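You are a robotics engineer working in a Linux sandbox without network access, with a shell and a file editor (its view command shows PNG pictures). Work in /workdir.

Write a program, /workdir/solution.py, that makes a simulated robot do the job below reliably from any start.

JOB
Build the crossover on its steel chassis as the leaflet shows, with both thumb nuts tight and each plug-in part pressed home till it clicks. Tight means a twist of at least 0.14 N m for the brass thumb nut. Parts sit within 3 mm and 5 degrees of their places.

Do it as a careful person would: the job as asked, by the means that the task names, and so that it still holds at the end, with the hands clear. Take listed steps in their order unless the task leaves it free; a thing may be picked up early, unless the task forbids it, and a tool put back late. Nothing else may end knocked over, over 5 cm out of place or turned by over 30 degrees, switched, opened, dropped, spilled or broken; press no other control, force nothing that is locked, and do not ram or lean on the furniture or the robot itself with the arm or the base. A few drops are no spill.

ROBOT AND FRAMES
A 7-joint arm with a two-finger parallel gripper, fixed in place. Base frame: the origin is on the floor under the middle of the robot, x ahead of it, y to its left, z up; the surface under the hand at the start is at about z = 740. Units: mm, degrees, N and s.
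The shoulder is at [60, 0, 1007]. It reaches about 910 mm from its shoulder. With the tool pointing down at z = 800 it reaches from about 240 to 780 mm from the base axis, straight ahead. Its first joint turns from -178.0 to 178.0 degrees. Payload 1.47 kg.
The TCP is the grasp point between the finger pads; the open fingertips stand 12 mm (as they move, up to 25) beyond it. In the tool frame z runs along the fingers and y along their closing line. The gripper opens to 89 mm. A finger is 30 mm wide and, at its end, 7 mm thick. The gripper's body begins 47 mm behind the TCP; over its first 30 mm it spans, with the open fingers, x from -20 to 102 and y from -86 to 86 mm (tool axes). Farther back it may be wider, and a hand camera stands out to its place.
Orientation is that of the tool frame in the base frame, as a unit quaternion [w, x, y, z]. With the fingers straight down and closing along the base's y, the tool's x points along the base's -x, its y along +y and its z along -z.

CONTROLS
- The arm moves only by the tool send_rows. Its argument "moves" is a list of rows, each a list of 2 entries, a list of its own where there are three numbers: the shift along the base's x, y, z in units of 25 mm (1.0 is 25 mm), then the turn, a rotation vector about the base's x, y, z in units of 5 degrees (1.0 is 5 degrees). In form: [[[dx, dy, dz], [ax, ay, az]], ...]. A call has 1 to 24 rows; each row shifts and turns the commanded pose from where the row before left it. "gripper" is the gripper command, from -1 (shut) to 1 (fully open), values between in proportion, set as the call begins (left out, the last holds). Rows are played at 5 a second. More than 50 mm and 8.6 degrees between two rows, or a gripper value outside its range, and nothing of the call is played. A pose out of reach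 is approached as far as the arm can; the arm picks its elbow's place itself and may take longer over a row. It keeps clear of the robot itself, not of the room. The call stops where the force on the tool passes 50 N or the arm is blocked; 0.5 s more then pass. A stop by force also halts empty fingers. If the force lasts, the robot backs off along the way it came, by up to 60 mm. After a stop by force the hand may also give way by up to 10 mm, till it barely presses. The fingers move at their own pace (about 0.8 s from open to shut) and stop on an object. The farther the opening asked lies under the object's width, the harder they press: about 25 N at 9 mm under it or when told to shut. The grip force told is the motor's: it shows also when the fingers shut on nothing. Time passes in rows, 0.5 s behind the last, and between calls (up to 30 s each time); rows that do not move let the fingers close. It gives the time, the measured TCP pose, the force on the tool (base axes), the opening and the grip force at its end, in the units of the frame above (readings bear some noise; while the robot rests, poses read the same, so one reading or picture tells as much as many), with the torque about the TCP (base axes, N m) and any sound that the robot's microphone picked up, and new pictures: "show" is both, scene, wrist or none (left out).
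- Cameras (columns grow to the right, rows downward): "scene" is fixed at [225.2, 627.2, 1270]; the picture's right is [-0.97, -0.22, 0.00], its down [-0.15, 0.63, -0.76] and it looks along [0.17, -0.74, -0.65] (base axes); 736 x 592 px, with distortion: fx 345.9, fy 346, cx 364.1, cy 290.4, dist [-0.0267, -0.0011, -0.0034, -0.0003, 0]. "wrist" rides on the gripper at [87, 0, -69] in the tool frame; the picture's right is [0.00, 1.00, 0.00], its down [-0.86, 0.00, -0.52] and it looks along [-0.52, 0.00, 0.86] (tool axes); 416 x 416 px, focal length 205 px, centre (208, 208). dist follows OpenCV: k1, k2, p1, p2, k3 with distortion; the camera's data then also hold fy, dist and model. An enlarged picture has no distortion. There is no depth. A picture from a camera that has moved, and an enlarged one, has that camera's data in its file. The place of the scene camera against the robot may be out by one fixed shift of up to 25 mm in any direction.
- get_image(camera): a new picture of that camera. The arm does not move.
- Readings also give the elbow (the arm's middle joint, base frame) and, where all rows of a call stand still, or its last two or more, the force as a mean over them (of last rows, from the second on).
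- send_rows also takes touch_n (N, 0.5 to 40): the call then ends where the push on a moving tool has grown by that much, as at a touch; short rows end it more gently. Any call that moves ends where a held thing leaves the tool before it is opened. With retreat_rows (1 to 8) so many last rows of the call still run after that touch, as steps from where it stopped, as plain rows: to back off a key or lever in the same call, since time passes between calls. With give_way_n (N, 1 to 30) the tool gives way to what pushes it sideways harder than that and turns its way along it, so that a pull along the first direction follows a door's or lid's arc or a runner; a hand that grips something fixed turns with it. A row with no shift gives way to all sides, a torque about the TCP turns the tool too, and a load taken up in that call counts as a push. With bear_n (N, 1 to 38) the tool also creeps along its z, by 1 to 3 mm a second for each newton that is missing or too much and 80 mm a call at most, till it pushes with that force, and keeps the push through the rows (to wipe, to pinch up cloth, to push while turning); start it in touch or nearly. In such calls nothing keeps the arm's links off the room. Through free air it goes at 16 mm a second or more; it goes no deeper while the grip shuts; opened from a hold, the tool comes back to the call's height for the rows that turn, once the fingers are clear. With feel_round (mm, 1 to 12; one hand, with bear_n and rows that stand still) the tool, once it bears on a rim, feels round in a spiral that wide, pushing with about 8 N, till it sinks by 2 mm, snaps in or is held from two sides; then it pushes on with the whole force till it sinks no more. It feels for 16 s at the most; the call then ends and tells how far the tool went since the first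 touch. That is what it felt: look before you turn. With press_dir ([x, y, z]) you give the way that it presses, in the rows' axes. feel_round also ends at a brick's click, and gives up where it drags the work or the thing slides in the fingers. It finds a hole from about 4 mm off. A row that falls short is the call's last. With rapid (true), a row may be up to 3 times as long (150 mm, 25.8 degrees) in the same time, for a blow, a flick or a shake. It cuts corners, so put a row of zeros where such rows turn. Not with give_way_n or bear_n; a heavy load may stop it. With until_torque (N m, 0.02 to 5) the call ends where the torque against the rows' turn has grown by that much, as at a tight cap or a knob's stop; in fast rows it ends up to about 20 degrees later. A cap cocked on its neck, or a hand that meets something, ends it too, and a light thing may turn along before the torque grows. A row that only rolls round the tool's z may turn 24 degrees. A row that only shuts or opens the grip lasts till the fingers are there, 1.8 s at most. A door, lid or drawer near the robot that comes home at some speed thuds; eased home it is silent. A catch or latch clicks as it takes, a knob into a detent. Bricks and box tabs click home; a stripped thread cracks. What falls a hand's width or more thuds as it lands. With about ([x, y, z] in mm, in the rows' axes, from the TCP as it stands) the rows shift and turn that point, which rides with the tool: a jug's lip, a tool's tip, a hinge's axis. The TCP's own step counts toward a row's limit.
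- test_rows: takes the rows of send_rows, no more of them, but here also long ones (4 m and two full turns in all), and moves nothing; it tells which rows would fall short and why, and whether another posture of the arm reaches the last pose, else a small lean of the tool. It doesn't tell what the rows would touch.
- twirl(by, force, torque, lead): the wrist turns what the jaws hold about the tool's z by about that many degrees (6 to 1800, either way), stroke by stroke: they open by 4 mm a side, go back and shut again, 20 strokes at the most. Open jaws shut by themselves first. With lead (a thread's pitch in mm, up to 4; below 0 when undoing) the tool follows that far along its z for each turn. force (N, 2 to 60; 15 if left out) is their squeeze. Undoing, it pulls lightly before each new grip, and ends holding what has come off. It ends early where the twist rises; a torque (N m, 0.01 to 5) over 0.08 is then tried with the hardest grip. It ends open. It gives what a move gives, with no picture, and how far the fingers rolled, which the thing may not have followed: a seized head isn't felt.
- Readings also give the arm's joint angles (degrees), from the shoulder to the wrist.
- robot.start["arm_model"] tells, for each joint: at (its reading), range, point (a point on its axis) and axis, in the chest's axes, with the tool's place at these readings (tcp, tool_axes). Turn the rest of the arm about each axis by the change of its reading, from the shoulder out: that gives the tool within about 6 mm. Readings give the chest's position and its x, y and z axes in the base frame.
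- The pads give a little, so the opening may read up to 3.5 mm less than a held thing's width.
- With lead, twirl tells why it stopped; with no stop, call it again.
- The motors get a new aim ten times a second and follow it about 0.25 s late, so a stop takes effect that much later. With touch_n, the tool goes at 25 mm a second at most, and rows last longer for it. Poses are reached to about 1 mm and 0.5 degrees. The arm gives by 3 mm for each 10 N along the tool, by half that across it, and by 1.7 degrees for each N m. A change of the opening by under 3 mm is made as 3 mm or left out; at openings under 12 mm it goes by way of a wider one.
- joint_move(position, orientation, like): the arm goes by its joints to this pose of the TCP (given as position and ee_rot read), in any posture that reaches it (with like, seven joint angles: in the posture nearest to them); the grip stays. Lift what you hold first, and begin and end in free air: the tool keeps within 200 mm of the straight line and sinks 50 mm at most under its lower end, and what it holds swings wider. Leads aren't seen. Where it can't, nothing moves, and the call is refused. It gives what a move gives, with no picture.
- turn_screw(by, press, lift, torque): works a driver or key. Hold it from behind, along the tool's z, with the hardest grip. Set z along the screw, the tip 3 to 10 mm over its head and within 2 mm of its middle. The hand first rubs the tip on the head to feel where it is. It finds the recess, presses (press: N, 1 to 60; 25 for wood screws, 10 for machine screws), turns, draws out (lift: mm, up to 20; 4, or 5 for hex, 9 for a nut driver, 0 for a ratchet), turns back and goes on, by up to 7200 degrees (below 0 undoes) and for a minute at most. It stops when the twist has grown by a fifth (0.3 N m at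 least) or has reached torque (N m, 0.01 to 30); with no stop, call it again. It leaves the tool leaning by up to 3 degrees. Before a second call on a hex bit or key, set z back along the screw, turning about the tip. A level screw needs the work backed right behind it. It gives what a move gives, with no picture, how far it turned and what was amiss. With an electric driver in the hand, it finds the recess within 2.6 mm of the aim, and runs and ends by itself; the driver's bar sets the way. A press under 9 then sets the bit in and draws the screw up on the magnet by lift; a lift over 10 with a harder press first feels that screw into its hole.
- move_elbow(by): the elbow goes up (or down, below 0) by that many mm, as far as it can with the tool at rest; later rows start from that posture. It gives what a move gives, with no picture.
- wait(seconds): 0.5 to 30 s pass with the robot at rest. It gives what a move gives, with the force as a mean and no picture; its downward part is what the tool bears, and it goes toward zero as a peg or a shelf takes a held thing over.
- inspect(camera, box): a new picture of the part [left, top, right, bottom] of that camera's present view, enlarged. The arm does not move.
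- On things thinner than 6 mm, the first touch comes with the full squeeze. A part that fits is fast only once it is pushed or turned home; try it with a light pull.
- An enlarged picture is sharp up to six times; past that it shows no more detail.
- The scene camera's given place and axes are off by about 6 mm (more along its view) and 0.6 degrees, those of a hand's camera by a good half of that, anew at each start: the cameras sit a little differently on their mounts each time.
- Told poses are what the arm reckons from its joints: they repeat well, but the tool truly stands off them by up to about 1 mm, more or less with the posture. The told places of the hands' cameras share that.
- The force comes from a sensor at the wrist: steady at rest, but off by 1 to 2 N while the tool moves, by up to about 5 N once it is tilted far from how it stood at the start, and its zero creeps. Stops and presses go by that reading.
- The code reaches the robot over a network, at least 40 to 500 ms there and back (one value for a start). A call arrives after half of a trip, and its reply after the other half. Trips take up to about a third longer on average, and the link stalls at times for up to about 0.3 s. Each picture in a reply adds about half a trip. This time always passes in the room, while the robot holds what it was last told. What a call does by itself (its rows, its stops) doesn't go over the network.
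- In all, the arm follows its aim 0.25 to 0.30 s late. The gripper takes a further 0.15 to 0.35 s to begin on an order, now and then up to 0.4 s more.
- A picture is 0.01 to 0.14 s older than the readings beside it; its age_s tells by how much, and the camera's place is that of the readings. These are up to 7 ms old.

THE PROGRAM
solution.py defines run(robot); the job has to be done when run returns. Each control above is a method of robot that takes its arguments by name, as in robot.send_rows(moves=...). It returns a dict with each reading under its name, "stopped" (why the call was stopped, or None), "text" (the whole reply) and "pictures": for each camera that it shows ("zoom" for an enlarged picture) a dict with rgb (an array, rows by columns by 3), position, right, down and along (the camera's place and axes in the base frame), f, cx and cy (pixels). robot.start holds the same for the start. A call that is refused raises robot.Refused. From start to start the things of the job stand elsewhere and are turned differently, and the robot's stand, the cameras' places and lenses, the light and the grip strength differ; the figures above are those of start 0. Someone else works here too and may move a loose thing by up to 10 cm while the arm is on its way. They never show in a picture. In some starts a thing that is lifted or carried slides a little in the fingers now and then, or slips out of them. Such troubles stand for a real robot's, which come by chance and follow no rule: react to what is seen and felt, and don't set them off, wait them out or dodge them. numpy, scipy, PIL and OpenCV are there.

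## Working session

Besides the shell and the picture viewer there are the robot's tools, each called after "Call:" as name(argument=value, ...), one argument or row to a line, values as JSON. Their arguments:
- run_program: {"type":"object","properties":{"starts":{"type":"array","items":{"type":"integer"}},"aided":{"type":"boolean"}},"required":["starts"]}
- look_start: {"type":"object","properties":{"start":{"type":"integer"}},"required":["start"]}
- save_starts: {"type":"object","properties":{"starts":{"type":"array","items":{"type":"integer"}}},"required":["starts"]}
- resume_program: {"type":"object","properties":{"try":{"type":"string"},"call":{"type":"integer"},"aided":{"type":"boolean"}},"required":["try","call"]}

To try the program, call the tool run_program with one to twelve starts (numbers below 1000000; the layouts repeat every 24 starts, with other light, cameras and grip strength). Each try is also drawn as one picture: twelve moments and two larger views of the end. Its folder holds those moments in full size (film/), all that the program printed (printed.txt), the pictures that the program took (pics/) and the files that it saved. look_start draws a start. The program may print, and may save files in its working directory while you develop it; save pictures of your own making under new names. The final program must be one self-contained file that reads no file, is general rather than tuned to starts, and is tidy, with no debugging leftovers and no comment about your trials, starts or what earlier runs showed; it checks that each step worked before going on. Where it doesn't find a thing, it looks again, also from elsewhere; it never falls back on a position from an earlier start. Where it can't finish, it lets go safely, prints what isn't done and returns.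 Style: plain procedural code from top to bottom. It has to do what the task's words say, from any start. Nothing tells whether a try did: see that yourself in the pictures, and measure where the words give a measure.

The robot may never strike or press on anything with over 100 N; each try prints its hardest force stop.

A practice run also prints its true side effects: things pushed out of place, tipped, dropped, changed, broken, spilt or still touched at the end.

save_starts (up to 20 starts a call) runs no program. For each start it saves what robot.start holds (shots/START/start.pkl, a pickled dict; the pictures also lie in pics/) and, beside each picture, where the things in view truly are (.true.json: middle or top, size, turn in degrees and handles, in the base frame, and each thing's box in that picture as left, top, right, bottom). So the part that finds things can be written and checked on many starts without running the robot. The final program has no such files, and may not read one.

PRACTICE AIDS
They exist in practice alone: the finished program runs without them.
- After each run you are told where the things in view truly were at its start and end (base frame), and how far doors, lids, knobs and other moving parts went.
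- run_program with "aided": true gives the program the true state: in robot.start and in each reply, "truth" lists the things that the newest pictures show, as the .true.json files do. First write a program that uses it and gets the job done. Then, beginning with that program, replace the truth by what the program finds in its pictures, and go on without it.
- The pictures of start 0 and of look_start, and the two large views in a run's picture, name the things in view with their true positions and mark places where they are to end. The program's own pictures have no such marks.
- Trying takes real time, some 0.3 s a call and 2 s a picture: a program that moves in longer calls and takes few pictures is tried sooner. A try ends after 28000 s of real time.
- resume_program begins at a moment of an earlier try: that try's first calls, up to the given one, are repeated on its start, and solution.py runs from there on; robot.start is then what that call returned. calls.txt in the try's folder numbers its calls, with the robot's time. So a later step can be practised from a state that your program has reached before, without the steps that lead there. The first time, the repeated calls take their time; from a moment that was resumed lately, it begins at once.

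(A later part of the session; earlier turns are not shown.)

```bash
cd /workdir && cat src/g_plan.py src/h_act.py
```

```text
# ---------------------------------------------------------------- choosing grips and places

TILTS = (-33, -25, -17, -9, 0, 10, 20, 30, 45, 62)      # of the hand; above 0 the camera goes up
APPROACH = pose((0, 0, -45))


def closings(part):
    """The directions in which the fingers may close on a part, with its width and the points that the pads meet."""
    S, half, is_round = part.shape.solids[part.shape.grip]
    up = part.T[2, :3]
    ways = [turn(Z, heading(np.cross(Z, up)) + a) @ X for a in range(0, 360, 15)] if is_round else [X, -X, Y, -Y]
    for way in (w for w in ways + [Z, -Z] if abs(w @ up) < 0.45):
        span = (half - 0.5) * (1 - np.abs(way) if not is_round else (0.6, 0.6, 0) if way[2] else Z)
        points = np.array(list(itertools.product(*(np.linspace(-s, s, 9 if s else 1) for s in span))))
        yield way, extent(2 * half, is_round, way), points


def extent(size, is_round, way):
    return size[2 * (abs(way[2]) > 0.9)] if is_round else np.abs(way) @ size


def outcomes(part, R, lean):
    """How a part that is taken with the hand turned as R can be set down; at the tilt lean it would
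    stand as it does. Gives for each way the handlings still to come, the tilt, and how far the part has to topple."""
    shape, held = part.shape, R.T @ part.T[:3, :3]
    for face in wrap(lean + np.array([0, 90, -90] if part.kind != 'board' else [0])):
        up, tilt = turn(Y, -face) @ -Z @ held, np.clip(face, TILTS[0], TILTS[-1])
        tipping = np.degrees(np.arctan2(extent(shape.size, shape.is_round, np.cross(up, held[1])), extent(shape.size, shape.is_round, up)))
        if abs(face - tilt) < 0.6 * tipping:
            yield 2 - round(up[2]) + 0.3 * (tipping < 26), tilt, abs(face - tilt)


def ways_to_take(part, spare):
    """All the grips on a part, each with a cost by its bite and by the work that it leaves.
    A grip that takes the part straight to its seat keeps the fingertips spare mm above the part's underside."""
    shape, turned, plans = part.shape, part.T[:3, :3], []
    S = shape.solids[shape.grip][0]
    middle, floor = apply(part.T, S[:3, 3]), underside(placed(part.T, shape.solids))
    aside, deep = (a.ravel() for a in np.meshgrid(np.arange(-16, 17, 4), np.arange(-20, 21, 1.0)))
    for way, width, points in closings(part):
        y = turned @ way
        z = unit(y[2] * y - Z)
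        up = turned[:, 2] if not way[2] else -z if shape.is_round else max([*turned.T, *-turned.T], key=lambda axis: axis[2])
        square = np.degrees(np.arctan2(-up @ np.cross(y, z), -up @ z))
        level = angle(turned[:, 2], Z) < 7 and (shape.is_round or abs(way[1]) > 0.9)
        for tilt in [square] * bool(level) + list(TILTS):
            R = np.c_[np.cross(y, z), y, z] @ turn(Y, tilt)
            q = points @ turned.T @ R
            depths = np.minimum(deep[:, None] - q[:, 2], 15 - np.abs(aside[:, None] - q[:, 0]))
            bite, covered = depths.max(1), depths > 0.5
            lever = np.linalg.norm(covered @ q, axis=1) / np.maximum(covered.sum(1), 1)
            over = middle[2] + R[2, 0] * aside + R[2, 2] * deep - 15 * abs(R[2, 0]) - (width / 2 + 12) * abs(R[2, 1]) - floor
            cost = 10 / np.clip(bite, 1, 9) + 2 * (1 - covered.mean(1)) + 0.08 * lever + 0.025 * abs(tilt)
            for steps, lean, topple in [(0, 0, 0)] if tilt is square else outcomes(part, R, tilt - square):
                down = tool_pose((0, 0, 0), 0, lean)[:3, :3]
                under = underside(placed(pose(R=down @ R.T @ turned) @ inverse(S), shape.solids))
                left = down[2, 0] * aside + down[2, 2] * deep - 15 * abs(down[2, 0]) - under
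                total = cost + 12 * steps + 0.12 * topple + np.abs(aside) * (0.03 if steps else 0.5) + np.maximum(2.5 - left, 0)
                good = (bite >= 2.5) & (over > 1.2) & (left > (1.2 if steps else spare)) & (deep - q[:, 2].min() < 33)
                for i in np.flatnonzero(good & ((aside == 0) | (steps > 0) | (part.kind != 'nut'))):
                    T = pose(middle + R @ (aside[i], 0, deep[i] - fingertip(width)), R)
                    plans.append(SimpleNamespace(cost=total[i], T=T, width=width, direct=not steps, lean=lean))
    return sorted(plans, key=lambda plan: plan.cost)


def nearby(point, reach, *left_out):
    return [solid for solid in solids_but(*left_out) if distance([solid], point[None])[0] < reach]


def reachable(T):
    return all(posture(at) is not None for at in (T, raised(T)))


def choose_grip(part, seat):
    """The best way to take a part: straight to its seat if that can be done, else to a better place. None if there is no way."""
    solids, best, usable = nearby(part.T[:3, 3], 170), None, {}
    for plan in ways_to_take(part, seat.spare if seat else 99):
        if best and plan.cost > best.cost:
            break
        key = (plan.direct, *plan.T[:3, :3].round(2).ravel())
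        if key not in usable:
            usable[key] = reachable(plan.T) and (not plan.direct or at_seat(part, inverse(plan.T) @ part.T, plan.width, seat) is not None)
        for gap in (10, 6) if usable[key] else ():
            opening = plan.width + gap
            room = clearance(plan.T @ pose(Z * (fingertip(plan.width) - fingertip(opening))), opening, solids)
            if room > 0.8 and clearance(plan.T @ APPROACH, opening, solids) > 2:
                failed = sum(np.allclose(plan.T, T, atol=12) and angle(plan.T[:3, 0], T[:3, 0]) < 25 for T in world.failed_grips)
                cost = plan.cost + 2 * max(2.5 - room, 0) + (gap < 10) + intrusion(plan.T, opening) + 5 * failed
                cost += 0.01 * abs(roll_of(plan.T))
                if not best or cost < best.cost:
                    best = SimpleNamespace(**{**vars(plan), 'cost': cost, 'opening': opening})
                if room > 2.5:
                    break
    return best


def at_seat(part, hold, width, seat):
    """How to turn a part on its seat so that the hand has room there, or None."""
    spins = (0,) if part.kind == 'board' else range(0, 360, 15 if part.shape.is_round else 180)
    solids, choices = nearby(apply(seat.plate.T, seat.place), 170, part), []
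    for spin in spins:
        T = seat.plate.T @ pose(seat.place, turn(Z, spin)) @ inverse(hold)
        room = clearance(T, width + 8, solids)
        if room > 0.5:
            outside = np.linalg.norm((T @ CAMERA - seat.plate.T)[:2, 3]) * (part.kind != 'nut')
            choices.append((2 * max(4 - room, 0) + 0.02 * abs(roll_of(T)) + 0.02 * outside, spin, T))
    return next((spin for _, spin, T in sorted(choices, key=lambda choice: choice[0]) if reachable(T)), None)


def shadow(T, shape):
    """Points all over the patch of bench that a thing covers."""
    hull = cv2.convexHull(np.float32(apply(T, shape.edges[:, 0])[:, :2]), clockwise=False)[:, 0]
    hull = cv2.approxPolyDP(hull, 1.0, True)[:, 0]
    rim = np.concatenate([np.linspace(a, b, 2 + int(np.linalg.norm(b - a) / 10)) for a, b in zip(hull, np.roll(hull, 1, 0))])
    grid = itertools.product(*map(np.arange, hull.min(0) + 5, hull.max(0), (12, 12)))
    return np.array([*rim, *(point for point in grid if cv2.pointPolygonTest(hull, tuple(map(float, point)), False) > 0)])


def free_place(lean):
    """A pose of the hand, tilted by lean, that sets the held part down on bare bench with room all round.
    The board keeps off the place that it came from; it may lap a little over a mat or the bench's near edge."""
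    part, choices, beyond = arm.held, [], world.clutter > 0
    if part is world.board:
        taken = beyond & np.roll(beyond, -15, 0) | footprints([t for t in world.things if t.kind not in MATS], 0)
    else:
        taken = beyond | footprints([t for t in world.things + world.kept_free if t is not part], 0)
    room, off_mats = room_round(taken), room_round(footprints([t for t in world.things if t.kind in MATS], 0))
    places = cell_points(world.table)[::6, ::6][np.minimum(room, off_mats)[::6, ::6] > 15]
    places = places[(radius(places) > 310) & (radius(places) < 660)]
    bearings = np.array([bearing(place) for place in places])
    for yaw in range(0, 360, 15):
        T = tool_pose((0, 0, 0), yaw, lean)
        T = shifted(T, -(T @ arm.hold)[:3, 3] * (1, 1, 0) - Z * underside(placed(T @ arm.hold, part.shape.solids)))
        covered, top = places[:, None, :2] + shadow(T @ arm.hold, part.shape), (T @ arm.hold)[:3, 2]
        free, lap = on_map(room, covered).min(1), np.maximum(5 - on_map(off_mats, covered).min(1), 0)
        cost = (200 / np.maximum(free + 5, 1) - 5 * np.minimum(free, 0) + 0.25 * lap + 0.01 * np.abs(radius(places) - 480)
                + 0.003 * np.linalg.norm(places - arm.T[:3, 3], axis=1) + 0.005 * np.abs(wrap(yaw - bearings))
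                + 0.05 * np.maximum(np.abs(wrap(heading(top) - bearings)) - 70, 0) * (abs(top[2]) < 0.5))
        choices += [(cost[i], shifted(T, places[i])) for i in np.argsort(cost)[:150]]
    best = (np.inf, None)
    for cost, T in sorted(choices, key=lambda choice: choice[0]):
        if cost > best[0]:
            break
        cost += 0.2 * intrusion(T, arm.width)
        if cost < best[0] and reachable(T) and clearance(T, arm.width + 14, nearby(T[:3, 3], 320, part)) > 0.3:
            best = (cost, T)
    if best[1] is None:
        raise Setback(f'there is no room to set the {part.kind} down')
    return best[1]

# ---------------------------------------------------------------- handling

def still(rows):
    return [[[0, 0, 0], [0, 0, 0]]] * rows


def settle(goal):
    """Goes to a nearby pose as exactly as the motors allow."""
    move(goal, goal, pace=12)
    for _ in range(3):
        if np.linalg.norm((arm.T - goal)[:2, 3]) > 0.35:
            move(goal)


def squared(part, hold):
    """A part's pose in the hand once the pads have centred it and laid its sides against them."""
    S = part.shape.solids[part.shape.grip][0]
    middle = apply(hold, S[:3, 3]) * (1, 0, 1)
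    return pose(middle, swing(hold[:3, :3] @ squarest(part.shape, hold[1, :3]), Y) @ hold[:3, :3]) @ inverse(S)


def pick(part, plan):
    """Takes a part as planned, after a last look from just above it."""
    world.failed_grips.append(plan.T)
    travel(plan.T @ APPROACH, plan.opening)
    view = snap_at(part.T[:3, 3], 20 + 0.45 * part.shape.size.max())
    T, support = fit(part.shape, part.T, [view], (3, 2, 1.5, 1, 0.7, 0.7), (3, 3, 0.05, 0.05, 0.05, 3), solids_but(part))
    note('hover', part.kind, support, (T - part.T)[:3, 3], shown=[(view, part.shape, T)])
    if support < 0.25:
        raise Setback(f'the {part.kind} is no longer there')
    goal, part.T = T @ inverse(part.T) @ plan.T, T
    stopped = follow([goal @ pose(-40 * Z), goal], pace=4, touch_n=4)
    if np.linalg.norm((arm.T - goal)[:3, 3]) > 2.5:
        move(arm.aim @ APPROACH, pace=12)
        raise Setback(f'the fingers met something at the {part.kind}: {stopped}')
    at = arm.T
    grip(0)
    note('grip', part.kind, arm.width - plan.width, (at - goal)[:3, 3])
    if not -4 < arm.width - plan.width < 2:
        grip(plan.opening)
        move(arm.aim @ APPROACH, pace=12)
        raise Setback(f'the fingers did not close on the {part.kind} as they should')
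    arm.held, arm.hold, arm.gripped, arm.lean = part, squared(part, inverse(at) @ part.T), arm.width, plan.lean
    world.failed_grips.pop()
    move(shifted(arm.aim, 15 * Z), pace=8)


def let_go(gap):
    arm.held.T, arm.held = arm.T @ arm.hold, None
    grip(min(arm.gripped + gap, OPEN))
    rise()


def put_down():
    """Sets the held part on the bare bench, where it settles on the face that is nearest to down."""
    part, goal = arm.held, free_place(arm.lean)
    travel(shifted(goal, 10 * Z))
    follow([shifted(goal, 0.3 * Z)], pace=2.5, touch_n=3)
    check_held()
    note('put', part.kind, (arm.T @ arm.hold)[:3, 3], height_over(goal))
    let_go(14)
    face = squarest(part.shape, part.T[2, :3])
    part.T = part.T @ pose(R=swing(face, part.T[2, :3]))
    part.T = shifted(part.T, Z * (world.table - underside(placed(part.T, part.shape.solids))))
    part.sure = face[2] > 0.9 and part.kind in SOCKETS


def check_held():
    if arm.width < arm.gripped - 4:
        raise Setback(f'the {arm.held.kind} has slipped out')


def measure_hold(view):
    """Finds how the held part sits between the pads now; it may have slid or swung."""
    part, own, fits = arm.held, SimpleNamespace(**{**vars(view), 'T': CAMERA @ arm.mount}), []
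    for x, z, by in itertools.product((0, 3, -3), (0, 3, 6, -3), (0, 7, -7)):
        guess = nudged(arm.hold, np.array([x, 0, z, 0, np.radians(by), 0]))
        T, support = fit(part.shape, guess, [own], (2, 1.5, 1, 0.7, 0.5, 0.5), (1, 0.2, 1, 0.1, 2, 0.1), finger_solids(arm.width))
        step = difference(arm.hold, T)
        fits.append((support - 0.02 * np.linalg.norm(step[:3]) - 0.5 * np.linalg.norm(step[3:]), support, T))
    _, support, hold = max(fits, key=lambda f: f[0])
    note('hold', part.kind, support, (hold - arm.hold)[:3, 3], np.degrees(rotvec(hold[:3, :3] @ arm.hold[:3, :3].T)), shown=[(own, part.shape, hold)])
    if support < 0.3 or angle(hold[:3, 2], arm.hold[:3, 2]) > 4:
        raise Setback(f'the {part.kind} sits askew in the fingers')
    arm.hold = hold


def line_up(seat):
    """Brings the held part just over its seat by what the camera shows of both. Gives the hand's pose when it is home."""
    part, plate = arm.held, base()
    spin = at_seat(part, arm.hold, arm.width, seat)
    if spin is None:
        raise Setback(f'there is no room at the seat of the {part.kind}')
    home = pose(seat.place, turn(Z, spin))
    travel(shifted(seat.plate.T @ home @ inverse(arm.hold), Z * (seat.entry + 14)))
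    check_held()
    views = [snap((48, 0, 368, 320)), snap_at((arm.T @ arm.hold)[:3, 3] - 12 * Z, 42)]
    measure_hold(views[part is not world.board])
    part.T = arm.T @ arm.hold
    if part is not world.board:
        T, support = fit(plate.shape, plate.T, views, (4, 3, 2, 1.4, 1, 0.7, 0.7), (3, 3, 0.3, 0.05, 0.05, 1), solids_but(plate))
        note('plate', plate.kind, support, (T @ inverse(plate.T) @ seat.plate.T @ home - seat.plate.T @ home)[:3, 3], shown=[(v, plate.shape, T) for v in views])
        if support < 0.3:
            raise Setback(f'the {plate.kind} is not where it was')
        place_plate(plate, T)
    goal = seat.plate.T @ home @ inverse(arm.hold)
    settle(shifted(goal, Z * (seat.entry + 3)))
    return goal


def height_over(goal):
    return (arm.T - goal)[2, 3]


def lower(goal, beyond=0.0):
    """Goes straight down until the held part touches, or a little beyond its home."""
    follow([shifted(arm.aim, -Z * (height_over(goal) + beyond))], pace=2, touch_n=3)
    note('down', height_over(goal), (arm.T - goal)[:2, 3], arm.force)
    check_held()


def feel_in(force):
    """Presses down, feeling round for the way in. Tells whether something snapped."""
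    control('send_rows', moves=still(6), bear_n=force, feel_round=3, press_dir=[0, 0, -1])
    snapped = 'snap' in arm.text.partition('heard')[2].split('\n')[0] or 'click' in arm.text
    if arm.force[2] > 4:
        move(shifted(arm.aim, Z * 0.3 * (arm.force[2] - 2)))
    return snapped


def sits_home(part):
    """Whether the pictures show a part where it has been put."""
    for afresh in range(part is world.board, 2):
        point = part.T[:3, 3]
        size = 20 + 0.5 * part.shape.size.max()
        views = look_twice(point, compass(60), size, 110 + 0.45 * part.shape.size.max()) if afresh else [snap_at(point, size)]
        slack = (1, 1, 2, 2, 2, 2) if afresh else (0.3, 0.3, 2, 0.5, 0.5, 1)
        fits = [fit(part.shape, shifted(part.T, Z * up), views, (3, 2, 1.5, 1, 0.7, 0.7), slack, solids_but(part)) for up in (0, 4, 8)]
        T, support = max(fits, key=lambda f: f[1])
        note('home', part.kind, support, (T - part.T)[:3, 3], angle(T[:3, 2], Z), shown=[(v, part.shape, T) for v in views])
        if support > 0.3 and np.linalg.norm((T - part.T)[:3, 3]) < 2.5 and angle(T[:3, 2], Z) < (1.2 if part is world.board else 4):
            return True
    return False


def slip_on(seat):
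    """Lowers a spacer, a coil or the board over its pin or studs."""
    part, goal = arm.held, line_up(seat)
    for _ in range(4):
        lower(goal, 1.5)
        if height_over(goal) < 3:
            let_go(8)
            part.T = goal @ arm.hold
            rise(OPEN)
            if sits_home(part):
                return
            raise Setback(f'the {part.kind} does not lie flat on its seat')
        feel_in(8)
        note('felt', height_over(goal), (arm.T - goal)[:2, 3], arm.force)
    raise Setback(f'the {part.kind} does not go on')


def plug_in(seat):
    """Presses a part into its socket until it clicks."""
    part = arm.held
    for force in (26, 30, 34):
        goal = line_up(seat)
        lower(goal)
        snapped = 'snap' in arm.text or feel_in(force)
        note('pressed', snapped, height_over(goal), (arm.T - goal)[:2, 3], arm.force)
        if snapped:
            let_go(8)
            part.T = goal @ arm.hold
            rise(OPEN)
            sits_home(part)
            return
    raise Setback(f'the {part.kind} does not click home')


def screw_on(seat):
    """Runs a nut down its stud and tightens it; one that binds early is taken off again."""
    part, goal = arm.held, line_up(seat)
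    lower(goal)
    if height_over(goal) > seat.entry - 0.8:
        feel_in(4)
        note('felt', height_over(goal), (arm.T - goal)[:2, 3], arm.force)
    part.T, arm.held, rolled = goal @ arm.hold, None, 0
    for _ in range(4):
        reply = control('twirl', by=1440, lead=PITCH, torque=TIGHT)
        note('twirl', height_over(goal), (arm.T - goal)[:2, 3], arm.force, reply['fingers rolled'])
        rolled += reply['fingers rolled']
        if 'torque asked' in (reply['stopped'] or '') and reply['fingers rolled'] < 30:
            rise(OPEN)
            if sits_home(part) or rolled > 1400:
                return
            break
    raise Setback('the nut does not run down its stud')


def shortfall(T):
    """How far the chassis at T stands too far off for the hand to work on it from straight above."""
    return max(radius(apply(T, [(x, y, 0) for x, y in PINS])).max() - 700, 0)


def pulls(T):
    """The ways to pull the chassis at T by a stud's collar, each with its outcome; the other stud follows a little."""
    studs = apply(T, [(x, y, 0) for x, y, _ in STUDS.values()])
    for (near, far), by, length in itertools.product((studs, studs[::-1]), range(-60, 61, 20), (14, 28, 42)):
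        pull = turn(Z, bearing(T[:3, 3]) + by) @ -X * length
        yield near, pull, pose(near + pull, swing(far - near, far - near - 0.8 * pull)) @ pose(-near) @ T


def in_the_way(T):
    """The loose parts that the chassis would touch at T."""
    parts = [t for t in world.things if t.kind in NEEDED and not t.fitted]
    gaps = distance([(T, world.chassis.shape.size / 2 + 50 * Z, False)], np.array([t.T[:3, 3] for t in parts]).reshape(-1, 3))
    return [t for t, gap in zip(parts, gaps) if gap < 8 + t.shape.size.max() / 2]


def plan_drag():
    """The first of a row of pulls that brings the chassis near enough and keeps it clear of other things;
    also where the chassis will end. Loose parts count for less, as they can be set aside."""
    room = room_round((world.clutter > 0) | footprints([t for t in world.things if t.kind in (*MATS, 'board')], 0))
    rim = frame_edge(0, 0, 0, *world.chassis.shape.size[:2], gap=5)[:, 0]

    def effort(T):
        return 10 + 0.15 * max(14 - on_map(room, apply(T, rim)).min(), 0) ** 2 + 15 * len(in_the_way(T))

    routes = []
    for stud, pull, T in pulls(world.chassis.T):
        grips = (tool_pose(stud + Z * (fingertip(18) + 4), heading(-pull), tilt) for tilt in (0, 10, 20, 30))
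        at = next((G for G in grips if reachable(G) and clearance(G, 34, solids_but(world.chassis)) > 1), None)
        if at is not None:
            routes.append((effort(T), T, (at, pull, T)))
    if not routes:
        raise Setback('the chassis is out of reach')
    for depth in range(7):
        routes = sorted(routes, key=lambda route: route[0] + (1 + depth) * shortfall(route[1]) + 0.2 * radius(route[1][:3, 3]))[:12]
        if depth == 6 or not shortfall(routes[0][1]):
            return *routes[0][2], routes[0][1]
        routes = [(cost + effort(then), then, first) for cost, T, first in routes for _, _, then in pulls(T)]




def drag(at, pull, T):
    travel(at, 34)
    grip(0)
    follow([shifted(arm.aim, pull)], pace=5, touch_n=25)
    note('drag', pull, arm.width, arm.force, (arm.T - at)[:3, 3])
    grip(34)
    place_plate(world.chassis, T)
    sight(world.chassis)
```

```bash
cd /workdir && cat src/i_job.py dev/log.py dev/ed.py dev/lib.py
```

```text
# ---------------------------------------------------------------- the job

def seats():
    """The steps of the leaflet. A seat has its place on a plate, the height at which its part first
    meets it, and the height that the fingertips must leave free at the part's foot."""
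    def seat(kind, plate, place, entry, spare, fix):
        return SimpleNamespace(kind=kind, plate=plate, place=np.array(place, float), entry=entry, spare=spare, fix=fix)

    deck, steps = SPACER + BOARD, []
    steps += [seat('spacer', world.chassis, (x, y, SPACER / 2), PIN, 2, slip_on) for x, y in PINS]
    steps.append(seat('board', world.chassis, (0, 0, deck), STUDS['large coil'][2] - SPACER, 8, slip_on))
    for kind, (x, y, top) in STUDS.items():
        steps.append(seat(kind, world.chassis, (x, y, deck + MODELS[kind].size[2] / 2), top - deck, 6, slip_on))
    for kind, (x, y, top) in STUDS.items():
        foot = deck + MODELS[kind].size[2]
        steps.append(seat('nut', world.chassis, (x, y, foot + MODELS['nut'].size[2] / 2), top - foot, 3.5, screw_on))
    steps += [seat(kind, world.board, (x, y, MODELS[kind].size[2] / 2), SOCKET, SOCKET + 3.5, plug_in) for kind, (x, y) in SOCKETS.items()]
    return steps


def loose(*kinds):
    return [t for t in world.things if t.kind in kinds and not t.fitted]


def set_aside(part):
    """Moves a loose thing to a free place; under the board more parts may come to light."""
    measure(part)
    was, plan = part.T[:3, 3], choose_grip(part, None)
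    if not plan:
        raise Setback(f'the {part.kind} cannot be gripped where it lies')
    pick(part, plan)
    put_down()
    if part is world.board and missing():
        look_round(was, 190)


def draw_chassis_near():
    """Brings the chassis to where the hand can work on all of it from straight above."""
    sight(world.chassis)
    for _ in range(16):
        world.kept_free = []
        if not shortfall(world.chassis.T):
            return
        at, pull, then, at_last = plan_drag()
        world.kept_free = [thing('chassis', then), thing('chassis', at_last)]
        for part in in_the_way(then):
            if np.linalg.norm((part.T - then)[:2, 3]) < np.linalg.norm((part.T - world.chassis.T)[:2, 3]) and choose_grip(part, None):
                set_aside(part)
        drag(at, pull, then)
    raise Setback('the chassis does not come nearer')


def find_loose(seat):
    """A part for a seat. If none is known, it is looked for under the board and all over the bench."""
    if not loose(seat.kind) and seat.kind == 'spacer':
        set_aside(world.board)
    if not loose(seat.kind):
        find_parts(missing(), toned(tour(STATIONS)), footprints(loose('board'), -4))
    if not loose(seat.kind):
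        raise Setback(f'no {seat.kind} is to be seen')
    place = apply(seat.plate.T, seat.place)
    return max(loose(seat.kind), key=lambda t: t.score + (np.linalg.norm(t.T[:3, 3] - place) < 8))


def make_room(part):
    """Moves away the nearest loose thing beside a part that cannot be gripped."""
    gaps = [(distance(placed(t.T, t.shape.solids), part.T[None, :3, 3])[0], t) for t in loose('board', *NEEDED) if t is not part]
    for gap, other in sorted(gaps, key=lambda pair: pair[0]):
        if gap < 80 and choose_grip(other, None):
            return set_aside(other)
    raise Setback(f'the {part.kind} cannot be gripped where it lies')


def mount(seat):
    """Fetches a part, sets it upright on the bench if it has to be, and fixes it on its seat."""
    part = find_loose(seat)
    for _ in range(5):
        if part is world.board:
            sight(world.chassis)
        measure(part)
        plan = choose_grip(part, seat)
        if not plan:
            make_room(part)
            continue
        note('plan', part.kind, part.T[:3, 2], plan.cost, plan.direct, plan.lean, roll_of(plan.T), angle(plan.T[:3, 2], -Z))
        pick(part, plan)
        if plan.direct:
            seat.fix(seat)
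            part.fitted = True
            return
        put_down()
    raise Setback(f'the {part.kind} cannot be set upright')


def recover():
    """After a setback: frees the hand, and looks for what has been moved or dropped."""
    if arm.held:
        grip(0)
        if arm.width > arm.gripped - 4:
            put_down()
            sight(base())
        else:
            part, arm.held = arm.held, None
            part.T = shifted(arm.T @ arm.hold, Z * (world.table + 10 - (arm.T @ arm.hold)[2, 3]))
            if part is not world.board:
                lose(part, part.T[:3, 3])
    while world.lost:
        look_round(world.lost.pop(), 260)


def persist(step, *arguments):
    """Does a step, trying again after each setback. Tells whether it was done."""
    for _ in range(7):
        try:
            recover()
            step(*arguments)
            return True
        except Setback as setback:
            note('SETBACK', setback)
            print(f'Setback: {setback}.')
    return False


def get_ready():
    swing_to(station(*STATIONS[2]))
    calibrate_camera()
    survey()
    note('found', [(t.kind, t.score) for t in world.things], missing())


def stand_clear():
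    rise(OPEN)
    follow([shifted(arm.aim, 80 * Z)])


def run(robot):
    wake(robot)
    undone = ['everything']
    if persist(get_ready) and persist(draw_chassis_near):
        steps = seats()
        while steps and persist(mount, steps[0]):
            steps.pop(0)
        undone = [seat.kind for seat in steps]
    persist(stand_clear)
    print('Not done: ' + ', '.join(undone) if undone else 'The crossover is built.')

# ---- dev logging
import pickle, time, traceback
TRACE=open('trace.txt','w'); NOW=[0.0,0,0]; VIEWS=[]
def fmt(a):
    if isinstance(a,np.ndarray): return '['+' '.join(fmt(x) for x in a)+']'
    if isinstance(a,(float,np.floating)): return ('%.2f' if abs(a)<3 else '%.1f')%a
    if isinstance(a,(list,tuple)): return '('+' '.join(fmt(x) for x in a)+')'
    return str(a)
def note(*a,shown=()):
    if a[0]=="SETBACK": NOW[0]+=1
    names=[]
    for view,shape,T in shown:
        im=cv2.resize(np.uint8(view.rgb),None,fx=1.5,fy=1.5,interpolation=cv2.INTER_CUBIC)
        for p in outline(shape,T,view)[1]: cv2.circle(im,tuple(int(round(x)) for x in ((p+0.5)*1.5-0.5)*16),14,(255,0,255),-1,cv2.LINE_AA,4)
        NOW[2]+=1; names.append(NOW[2]); cv2.imwrite(f'n{NOW[2]}.jpg',im[...,::-1],[1,80])
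    TRACE.write(f'* {NOW[1]} '+' '.join(fmt(x) for x in a)+(f' pic{names}' if names else '')+'\n'); TRACE.flush()
STD=('time','position','ee_rot','contact_force','wrist_torque','grip_width','grasp_force','joint angles','elbow','chest','joints allow')
class Spy:
    def __init__(s,r): s.r=r; s.start=r.start; s.Refused=r.Refused; s.truth={}
    def __getattr__(s,name):
        def call(**k):
            r=getattr(s.r,name)(**k); NOW[1]+=1
            if name=='inspect':
                VIEWS.append(dict(n=NOW[1],pic={**r['pictures']['zoom'],'rgb':cv2.imencode('.jpg',r['pictures']['zoom']['rgb'],[1,95])[1]},T=arm.T,width=arm.width,held=arm.held and arm.held.kind,hold=arm.hold,truth=r.get('truth'),things=[(t.kind,t.T,t.fitted) for t in world.things]))
                return r
            extra=[l for l in r['text'].split('\n') if not l.startswith(STD)]
            o={a:(len(b) if a=='moves' else round(b,2) if isinstance(b,float) else b) for a,b in k.items() if a not in('position','orientation','like')}
            TRACE.write(f"{NOW[1]} {r['time']} {name} {o} p{r['position']} f{r['contact_force']} m{r['wrist_torque']} w{r['grip_width']} j{[round(j) for j in r['joint angles']]} {extra or ''}\n"); TRACE.flush()
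            return r
        return call
_run=run
def run(robot):
    try: _run(Spy(robot))
    except Exception: note('CRASH',traceback.format_exc()); print(traceback.format_exc()[-400:])
    note('cpu',time.process_time())
    pickle.dump(dict(views=VIEWS,mount=arm.mount,offset=arm.offset,wood=getattr(world,'wood',None),clutter=np.float16(world.clutter)),open('log.pkl','wb'))
import re
class F:
    def __init__(s,p): s.p='/workdir/src/'+p; s.t=open(s.p).read()
    def __enter__(s): return s
    def __exit__(s,*a):
        if a[0] is None: open(s.p,'w').write(s.t.rstrip()+'\n')
    def fn(s,name,new):
        m=re.search(r'^def '+name+r'\(.*?(?=^[^\s]|\Z)',s.t,re.S|re.M)
        m=re.search(r'^def '+name+r'\(.*?\n(?=\n*(?:^[^\s]|\Z))',s.t,re.S|re.M); assert m,name
        s.t=s.t[:m.start()]+(new.strip('\n')+'\n' if new.strip() else '')+(s.t[m.end():] if new.strip() else s.t[m.end():].lstrip('\n'))
    def rep(s,a,b):
        assert s.t.count(a)==1,(s.t.count(a),a); s.t=s.t.replace(a,b)
import glob,pickle,sys,time
exec(''.join(open(f).read() for f in sorted(glob.glob('/workdir/src/[a-z]*.py'))))
np.set_printoptions(suppress=True,linewidth=200,precision=2)
def note(*a,**k): pass
def save(f,im): cv2.imwrite(f,np.ascontiguousarray(np.uint8(np.clip(im,0,255))[...,::-1]))
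def draw(view,items,k=1.5,others=()):
    im=cv2.resize(np.uint8(view.rgb),None,fx=k,fy=k,interpolation=cv2.INTER_CUBIC)
    for shape,T in items:
        for p in outline(shape,T,view,others)[1]: cv2.circle(im,tuple(int(round(x)) for x in ((p+0.5)*k-0.5)*16),14,(255,0,255),-1,cv2.LINE_AA,4)
    return im
def sheet(ims,cols,size=None):
    ims=[cv2.resize(np.uint8(i),(size,size),interpolation=cv2.INTER_AREA) if size else i for i in ims]
    while len(ims)%cols: ims.append(ims[0]*0)
    save('/tmp/m.png',np.vstack([np.hstack(ims[i:i+cols]) for i in range(0,len(ims),cols)]))
class Run:
    def __init__(s,name):
        s.L=pickle.load(open(f'/workdir/runs/{name}/log.pkl','rb')); s.E={e['n']:e for e in s.L['views']}; s.start=int(name.split('start')[1].split('_')[0])
        s.notes=[l.split() for l in open(f'/workdir/runs/{name}/trace.txt') if l.startswith('*')]
    def view(s,n):
        e=s.E[n]; v=as_view({**e['pic'],'rgb':cv2.imdecode(e['pic']['rgb'],1)},s.L['offset'],s.L['mount'])
        v.tool,v.width=v.told@inverse(CAMERA),e['width']; mask_hand(v); world.wood=s.L['wood']; set_tones(v); return v
    def state(s,n):
        wake(SimpleNamespace(start=pickle.load(open(f'/workdir/shots/{s.start%20}/start.pkl','rb')))); e=s.E[n]
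        world.things=[thing(k,T) for k,T,f in e['things']]
        for t,x in zip(world.things,e['things']): t.fitted=x[2]
        world.board,world.chassis=world.things[:2]; world.clutter=np.float32(s.L['clutter']); world.failed_grips=[]; world.wood=s.L['wood']
        arm.T=arm.aim=e['T']; arm.mount=s.L['mount']; arm.width=e['width']
    def thing(s,n,kind): return [T for k,T,f in s.E[n]['things'] if k==kind]
def bundle(build,p,cases,reaches=(1.5,1,1,.7,.7,.5,.5),prior=1.0):
    """cases: [T,views,slack,others]; refines the dict p."""
    keys=list(p); p0=np.array([p[k] for k in keys],float); x=p0.copy(); gone=[np.zeros(6) for _ in cases]
    for reach in reaches:
        shape=build(**dict(zip(keys,x))); pert=[build(**dict(zip(keys,x+1e-4*np.eye(len(x))[j]))) for j in range(len(x))]
        m=len(x); H=np.zeros((m+6*len(cases),)*2); g=np.zeros(len(H)); sup=[]
        for i,(T,views,slack,others) in enumerate(cases):
            a=m+6*i; st=0.5/np.r_[slack[:3],np.radians(slack[3:])]**2; H[a:a+6,a:a+6]+=np.diag(st); g[a:a+6]-=st*gone[i]
            for v in views:
                P,W,s,w=edge_equations(shape,T,v,reach,others)
                if not len(P): continue
                J=np.zeros((len(P),len(H))); J[:,a:a+6]=np.c_[W,np.cross(P-T[:3,3],W)]
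                for j,sh in enumerate(pert):
                    Q=outline(sh,T,v,others)[0]
                    if len(Q)==len(P): J[:,j]=((Q-P)*W).sum(1)/1e-4
                H+=(J.T*w)@J; g+=J.T@(w*s); sup.append(w.mean())
        H[:m,:m]+=np.eye(m)*0.5/prior**2; g[:m]-=0.5/prior**2*(x-p0)
        d=np.linalg.solve(H,g); x+=d[:m]
        for i,c in enumerate(cases): c[0]=nudged(c[0],d[m+6*i:m+6*i+6]); gone[i]+=d[m+6*i:m+6*i+6]
    sd=np.sqrt(np.diag(np.linalg.inv(H))[:m])*0.25
    print(' '.join(f'{k}={a:.2f}({b:.2f})' for k,a,b in zip(keys,x,sd)),'support %.2f'%np.mean(sup)); return dict(zip(keys,x))
```

```bash
cd /workdir && ls runs | tail -20; ls runs/013*; grep -n "twirl" runs/013*18*/trace.txt | cut -c1-420 | head -20; ls shots | head -30
```

```text
010_start11
010_start13
010_start18
010_start19
010_start2
010_start3
010_start5
010_start6
010_start7
010_start8
011_start13
011_start2
011_start5
011_start7
012_start0
012_start13
013_start10
013_start13
013_start18
013_start7
runs/013_start10:
calls.txt
film
film.png
log.pkl
n1.jpg
n2.jpg
n3.jpg
n4.jpg
pics
printed.txt
solution.py
trace.txt

runs/013_start13:
calls.txt
film
film.png
log.pkl
n1.jpg
n10.jpg
n11.jpg
n12.jpg
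n13.jpg
n14.jpg
n15.jpg
n16.jpg
n17.jpg
n18.jpg
n19.jpg
n2.jpg
n20.jpg
n21.jpg
n22.jpg
n23.jpg
n24.jpg
n25.jpg
n26.jpg
n27.jpg
n28.jpg
n29.jpg
n3.jpg
n30.jpg
n31.jpg
n32.jpg
n33.jpg
n34.jpg
n35.jpg
n36.jpg
n37.jpg
n38.jpg
n39.jpg
n4.jpg
n40.jpg
n41.jpg
n42.jpg
n43.jpg
n44.jpg
n45.jpg
n46.jpg
n47.jpg
n48.jpg
n49.jpg
n5.jpg
n50.jpg
n51.jpg
n52.jpg
n53.jpg
n54.jpg
n55.jpg
n56.jpg
n57.jpg
n58.jpg
n59.jpg
n6.jpg
n60.jpg
n61.jpg
n62.jpg
n63.jpg
n64.jpg
n65.jpg
n66.jpg
n67.jpg
n68.jpg
n69.jpg
n7.jpg
n70.jpg
n71.jpg
n72.jpg
n73.jpg
n74.jpg
n75.jpg
n76.jpg
n77.jpg
n78.jpg
n79.jpg
n8.jpg
n80.jpg
n81.jpg
n82.jpg
n83.jpg
n84.jpg
n85.jpg
n86.jpg
n87.jpg
n88.jpg
n89.jpg
n9.jpg
n90.jpg
pics
printed.txt
solution.py
trace.txt

runs/013_start18:
calls.txt
film
film.png
log.pkl
n1.jpg
n10.jpg
n100.jpg
n101.jpg
n11.jpg
n12.jpg
n13.jpg
n14.jpg
n15.jpg
n16.jpg
n17.jpg
n18.jpg
n19.jpg
n2.jpg
n20.jpg
n21.jpg
n22.jpg
n23.jpg
n24.jpg
n25.jpg
n26.jpg
n27.jpg
n28.jpg
n29.jpg
n3.jpg
n30.jpg
n31.jpg
n32.jpg
n33.jpg
n34.jpg
n35.jpg
n36.jpg
n37.jpg
n38.jpg
n39.jpg
n4.jpg
n40.jpg
n41.jpg
n42.jpg
n43.jpg
n44.jpg
n45.jpg
n46.jpg
n47.jpg
n48.jpg
n49.jpg
n5.jpg
n50.jpg
n51.jpg
n52.jpg
n53.jpg
n54.jpg
n55.jpg
n56.jpg
n57.jpg
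n58.jpg
n59.jpg
n6.jpg
n60.jpg
n61.jpg
n62.jpg
n63.jpg
n64.jpg
n65.jpg
n66.jpg
n67.jpg
n68.jpg
n69.jpg
n7.jpg
n70.jpg
n71.jpg
n72.jpg
n73.jpg
n74.jpg
n75.jpg
n76.jpg
n77.jpg
n78.jpg
n79.jpg
n8.jpg
n80.jpg
n81.jpg
n82.jpg
n83.jpg
n84.jpg
n85.jpg
n86.jpg
n87.jpg
n88.jpg
n89.jpg
n9.jpg
n90.jpg
n91.jpg
n92.jpg
n93.jpg
n94.jpg
n95.jpg
n96.jpg
n97.jpg
n98.jpg
n99.jpg
pics
printed.txt
solution.py
trace.txt

runs/013_start7:
calls.txt
film
film.png
log.pkl
n1.jpg
n10.jpg
n11.jpg
n12.jpg
n13.jpg
n14.jpg
n15.jpg
n16.jpg
n17.jpg
n18.jpg
n19.jpg
n2.jpg
n20.jpg
n21.jpg
n22.jpg
n23.jpg
n24.jpg
n25.jpg
n26.jpg
n27.jpg
n28.jpg
n29.jpg
n3.jpg
n30.jpg
n31.jpg
n32.jpg
n33.jpg
n34.jpg
n35.jpg
n36.jpg
n37.jpg
n38.jpg
n39.jpg
n4.jpg
n40.jpg
n41.jpg
n42.jpg
n43.jpg
n44.jpg
n45.jpg
n46.jpg
n47.jpg
n48.jpg
n49.jpg
n5.jpg
n50.jpg
n51.jpg
n52.jpg
n53.jpg
n54.jpg
n55.jpg
n56.jpg
n57.jpg
n58.jpg
n59.jpg
n6.jpg
n60.jpg
n61.jpg
n62.jpg
n63.jpg
n64.jpg
n65.jpg
n66.jpg
n67.jpg
n68.jpg
n69.jpg
n7.jpg
n8.jpg
n9.jpg
pics
printed.txt
solution.py
trace.txt
363:379 663.1 twirl {'by': 1440, 'lead': 1.0, 'torque': 0.2} p[630.6, 186.9, 822.1] f[-0.4, -0.8, -0.2] m[0.12, -0.06, 0.01] w32.4 j[41, 38, -29, 94, 23, 54, 173] ['mean force: [-0.23, -1.16, -0.17]', 'fingers rolled: 1090.0', 'strokes: 7']
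364:* 379 twirl 1.28 [-1.66 0.06] [-0.40 -0.80 -0.20] 1090.0
365:380 732.7 twirl {'by': 1440, 'lead': 1.0, 'torque': 0.2} p[630.3, 186.1, 816.8] f[-0.7, -0.8, -0.1] m[0.12, -0.11, 0.01] w32.4 j[41, 38, -28, 94, 22, 53, 174] ['mean force: [-0.78, -0.72, -0.12]', 'fingers rolled: 1080.0', 'strokes: 7']
366:* 380 twirl -4.0 [-1.96 -0.74] [-0.70 -0.80 -0.10] 1080.0
367:381 753.0 twirl {'by': 1440, 'lead': 1.0, 'torque': 0.2} p[630.4, 186.1, 816.7] f[-0.8, -0.7, 0.1] m[0.1, -0.11, 0.01] w32.4 j[15, 34, 3, 95, -2, 50, 19] ['mean force: [-0.67, -0.68, 0.08]', 'fingers rolled: 2.0', 'strokes: 2', 'stopped: the twist at the wrist rose to the torque asked for']
368:* 381 twirl -4.1 [-1.86 -0.74] [-0.80 -0.70 0.10] 2.00
437:444 909.7 twirl {'by': 1440, 'lead': 1.0, 'torque': 0.2} p[494.8, 254.9, 818.2] f[-1.1, -0.4, -0.3] m[0.04, -0.16, 0.01] w32.4 j[72, 25, -44, 118, 25, 46, 175] ['mean force: [-0.88, -0.49, -0.28]', 'fingers rolled: 1090.0', 'strokes: 7']
438:* 444 twirl 2.76 [-0.52 -0.17] [-1.10 -0.40 -0.30] 1090.0
439:445 969.7 twirl {'by': 1440, 'lead': 1.0, 'torque': 0.2} p[494.7, 254.6, 816.0] f[-0.8, -0.2, -0.3] m[0.02, -0.13, 0.01] w32.4 j[70, 25, -42, 119, 26, 46, 175] ['mean force: [-0.8, -0.23, -0.3]', 'fingers rolled: 900.0', 'strokes: 6']
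440:* 445 twirl 0.56 [-0.62 -0.47] [-0.80 -0.20 -0.30] 900.0
441:446 1003.0 twirl {'by': 1440, 'lead': 1.0, 'torque': 0.2} p[494.4, 254.5, 815.3] f[-0.6, -0.7, -0.4] m[0.08, -0.09, 0.01] w32.8 j[31, 19, -1, 120, 2, 42, -19] ['mean force: [-0.88, -0.47, -0.33]', 'fingers rolled: 207.0', 'strokes: 4', 'stopped: the twist at the wrist rose to the torque asked for']
442:* 446 twirl -0.14 [-0.92 -0.57] [-0.60 -0.70 -0.40] 207.0
443:447 1030.2 twirl {'by': 1440, 'lead': 1.0, 'torque': 0.2} p[494.2, 254.8, 815.3] f[-0.6, -0.7, -0.2] m[0.08, -0.1, 0.01] w32.8 j[37, 19, -7, 120, 4, 42, 12] ['mean force: [-0.71, -0.51, -0.14]', 'fingers rolled: 213.0', 'strokes: 4', 'stopped: the twist at the wrist rose to the torque asked for']
444:* 447 twirl -0.14 [-1.12 -0.27] [-0.60 -0.70 -0.20] 213.0
0
1
10
11
12
13
14
15
16
17
18
19
2
3
4
5
6
7
8
9
```

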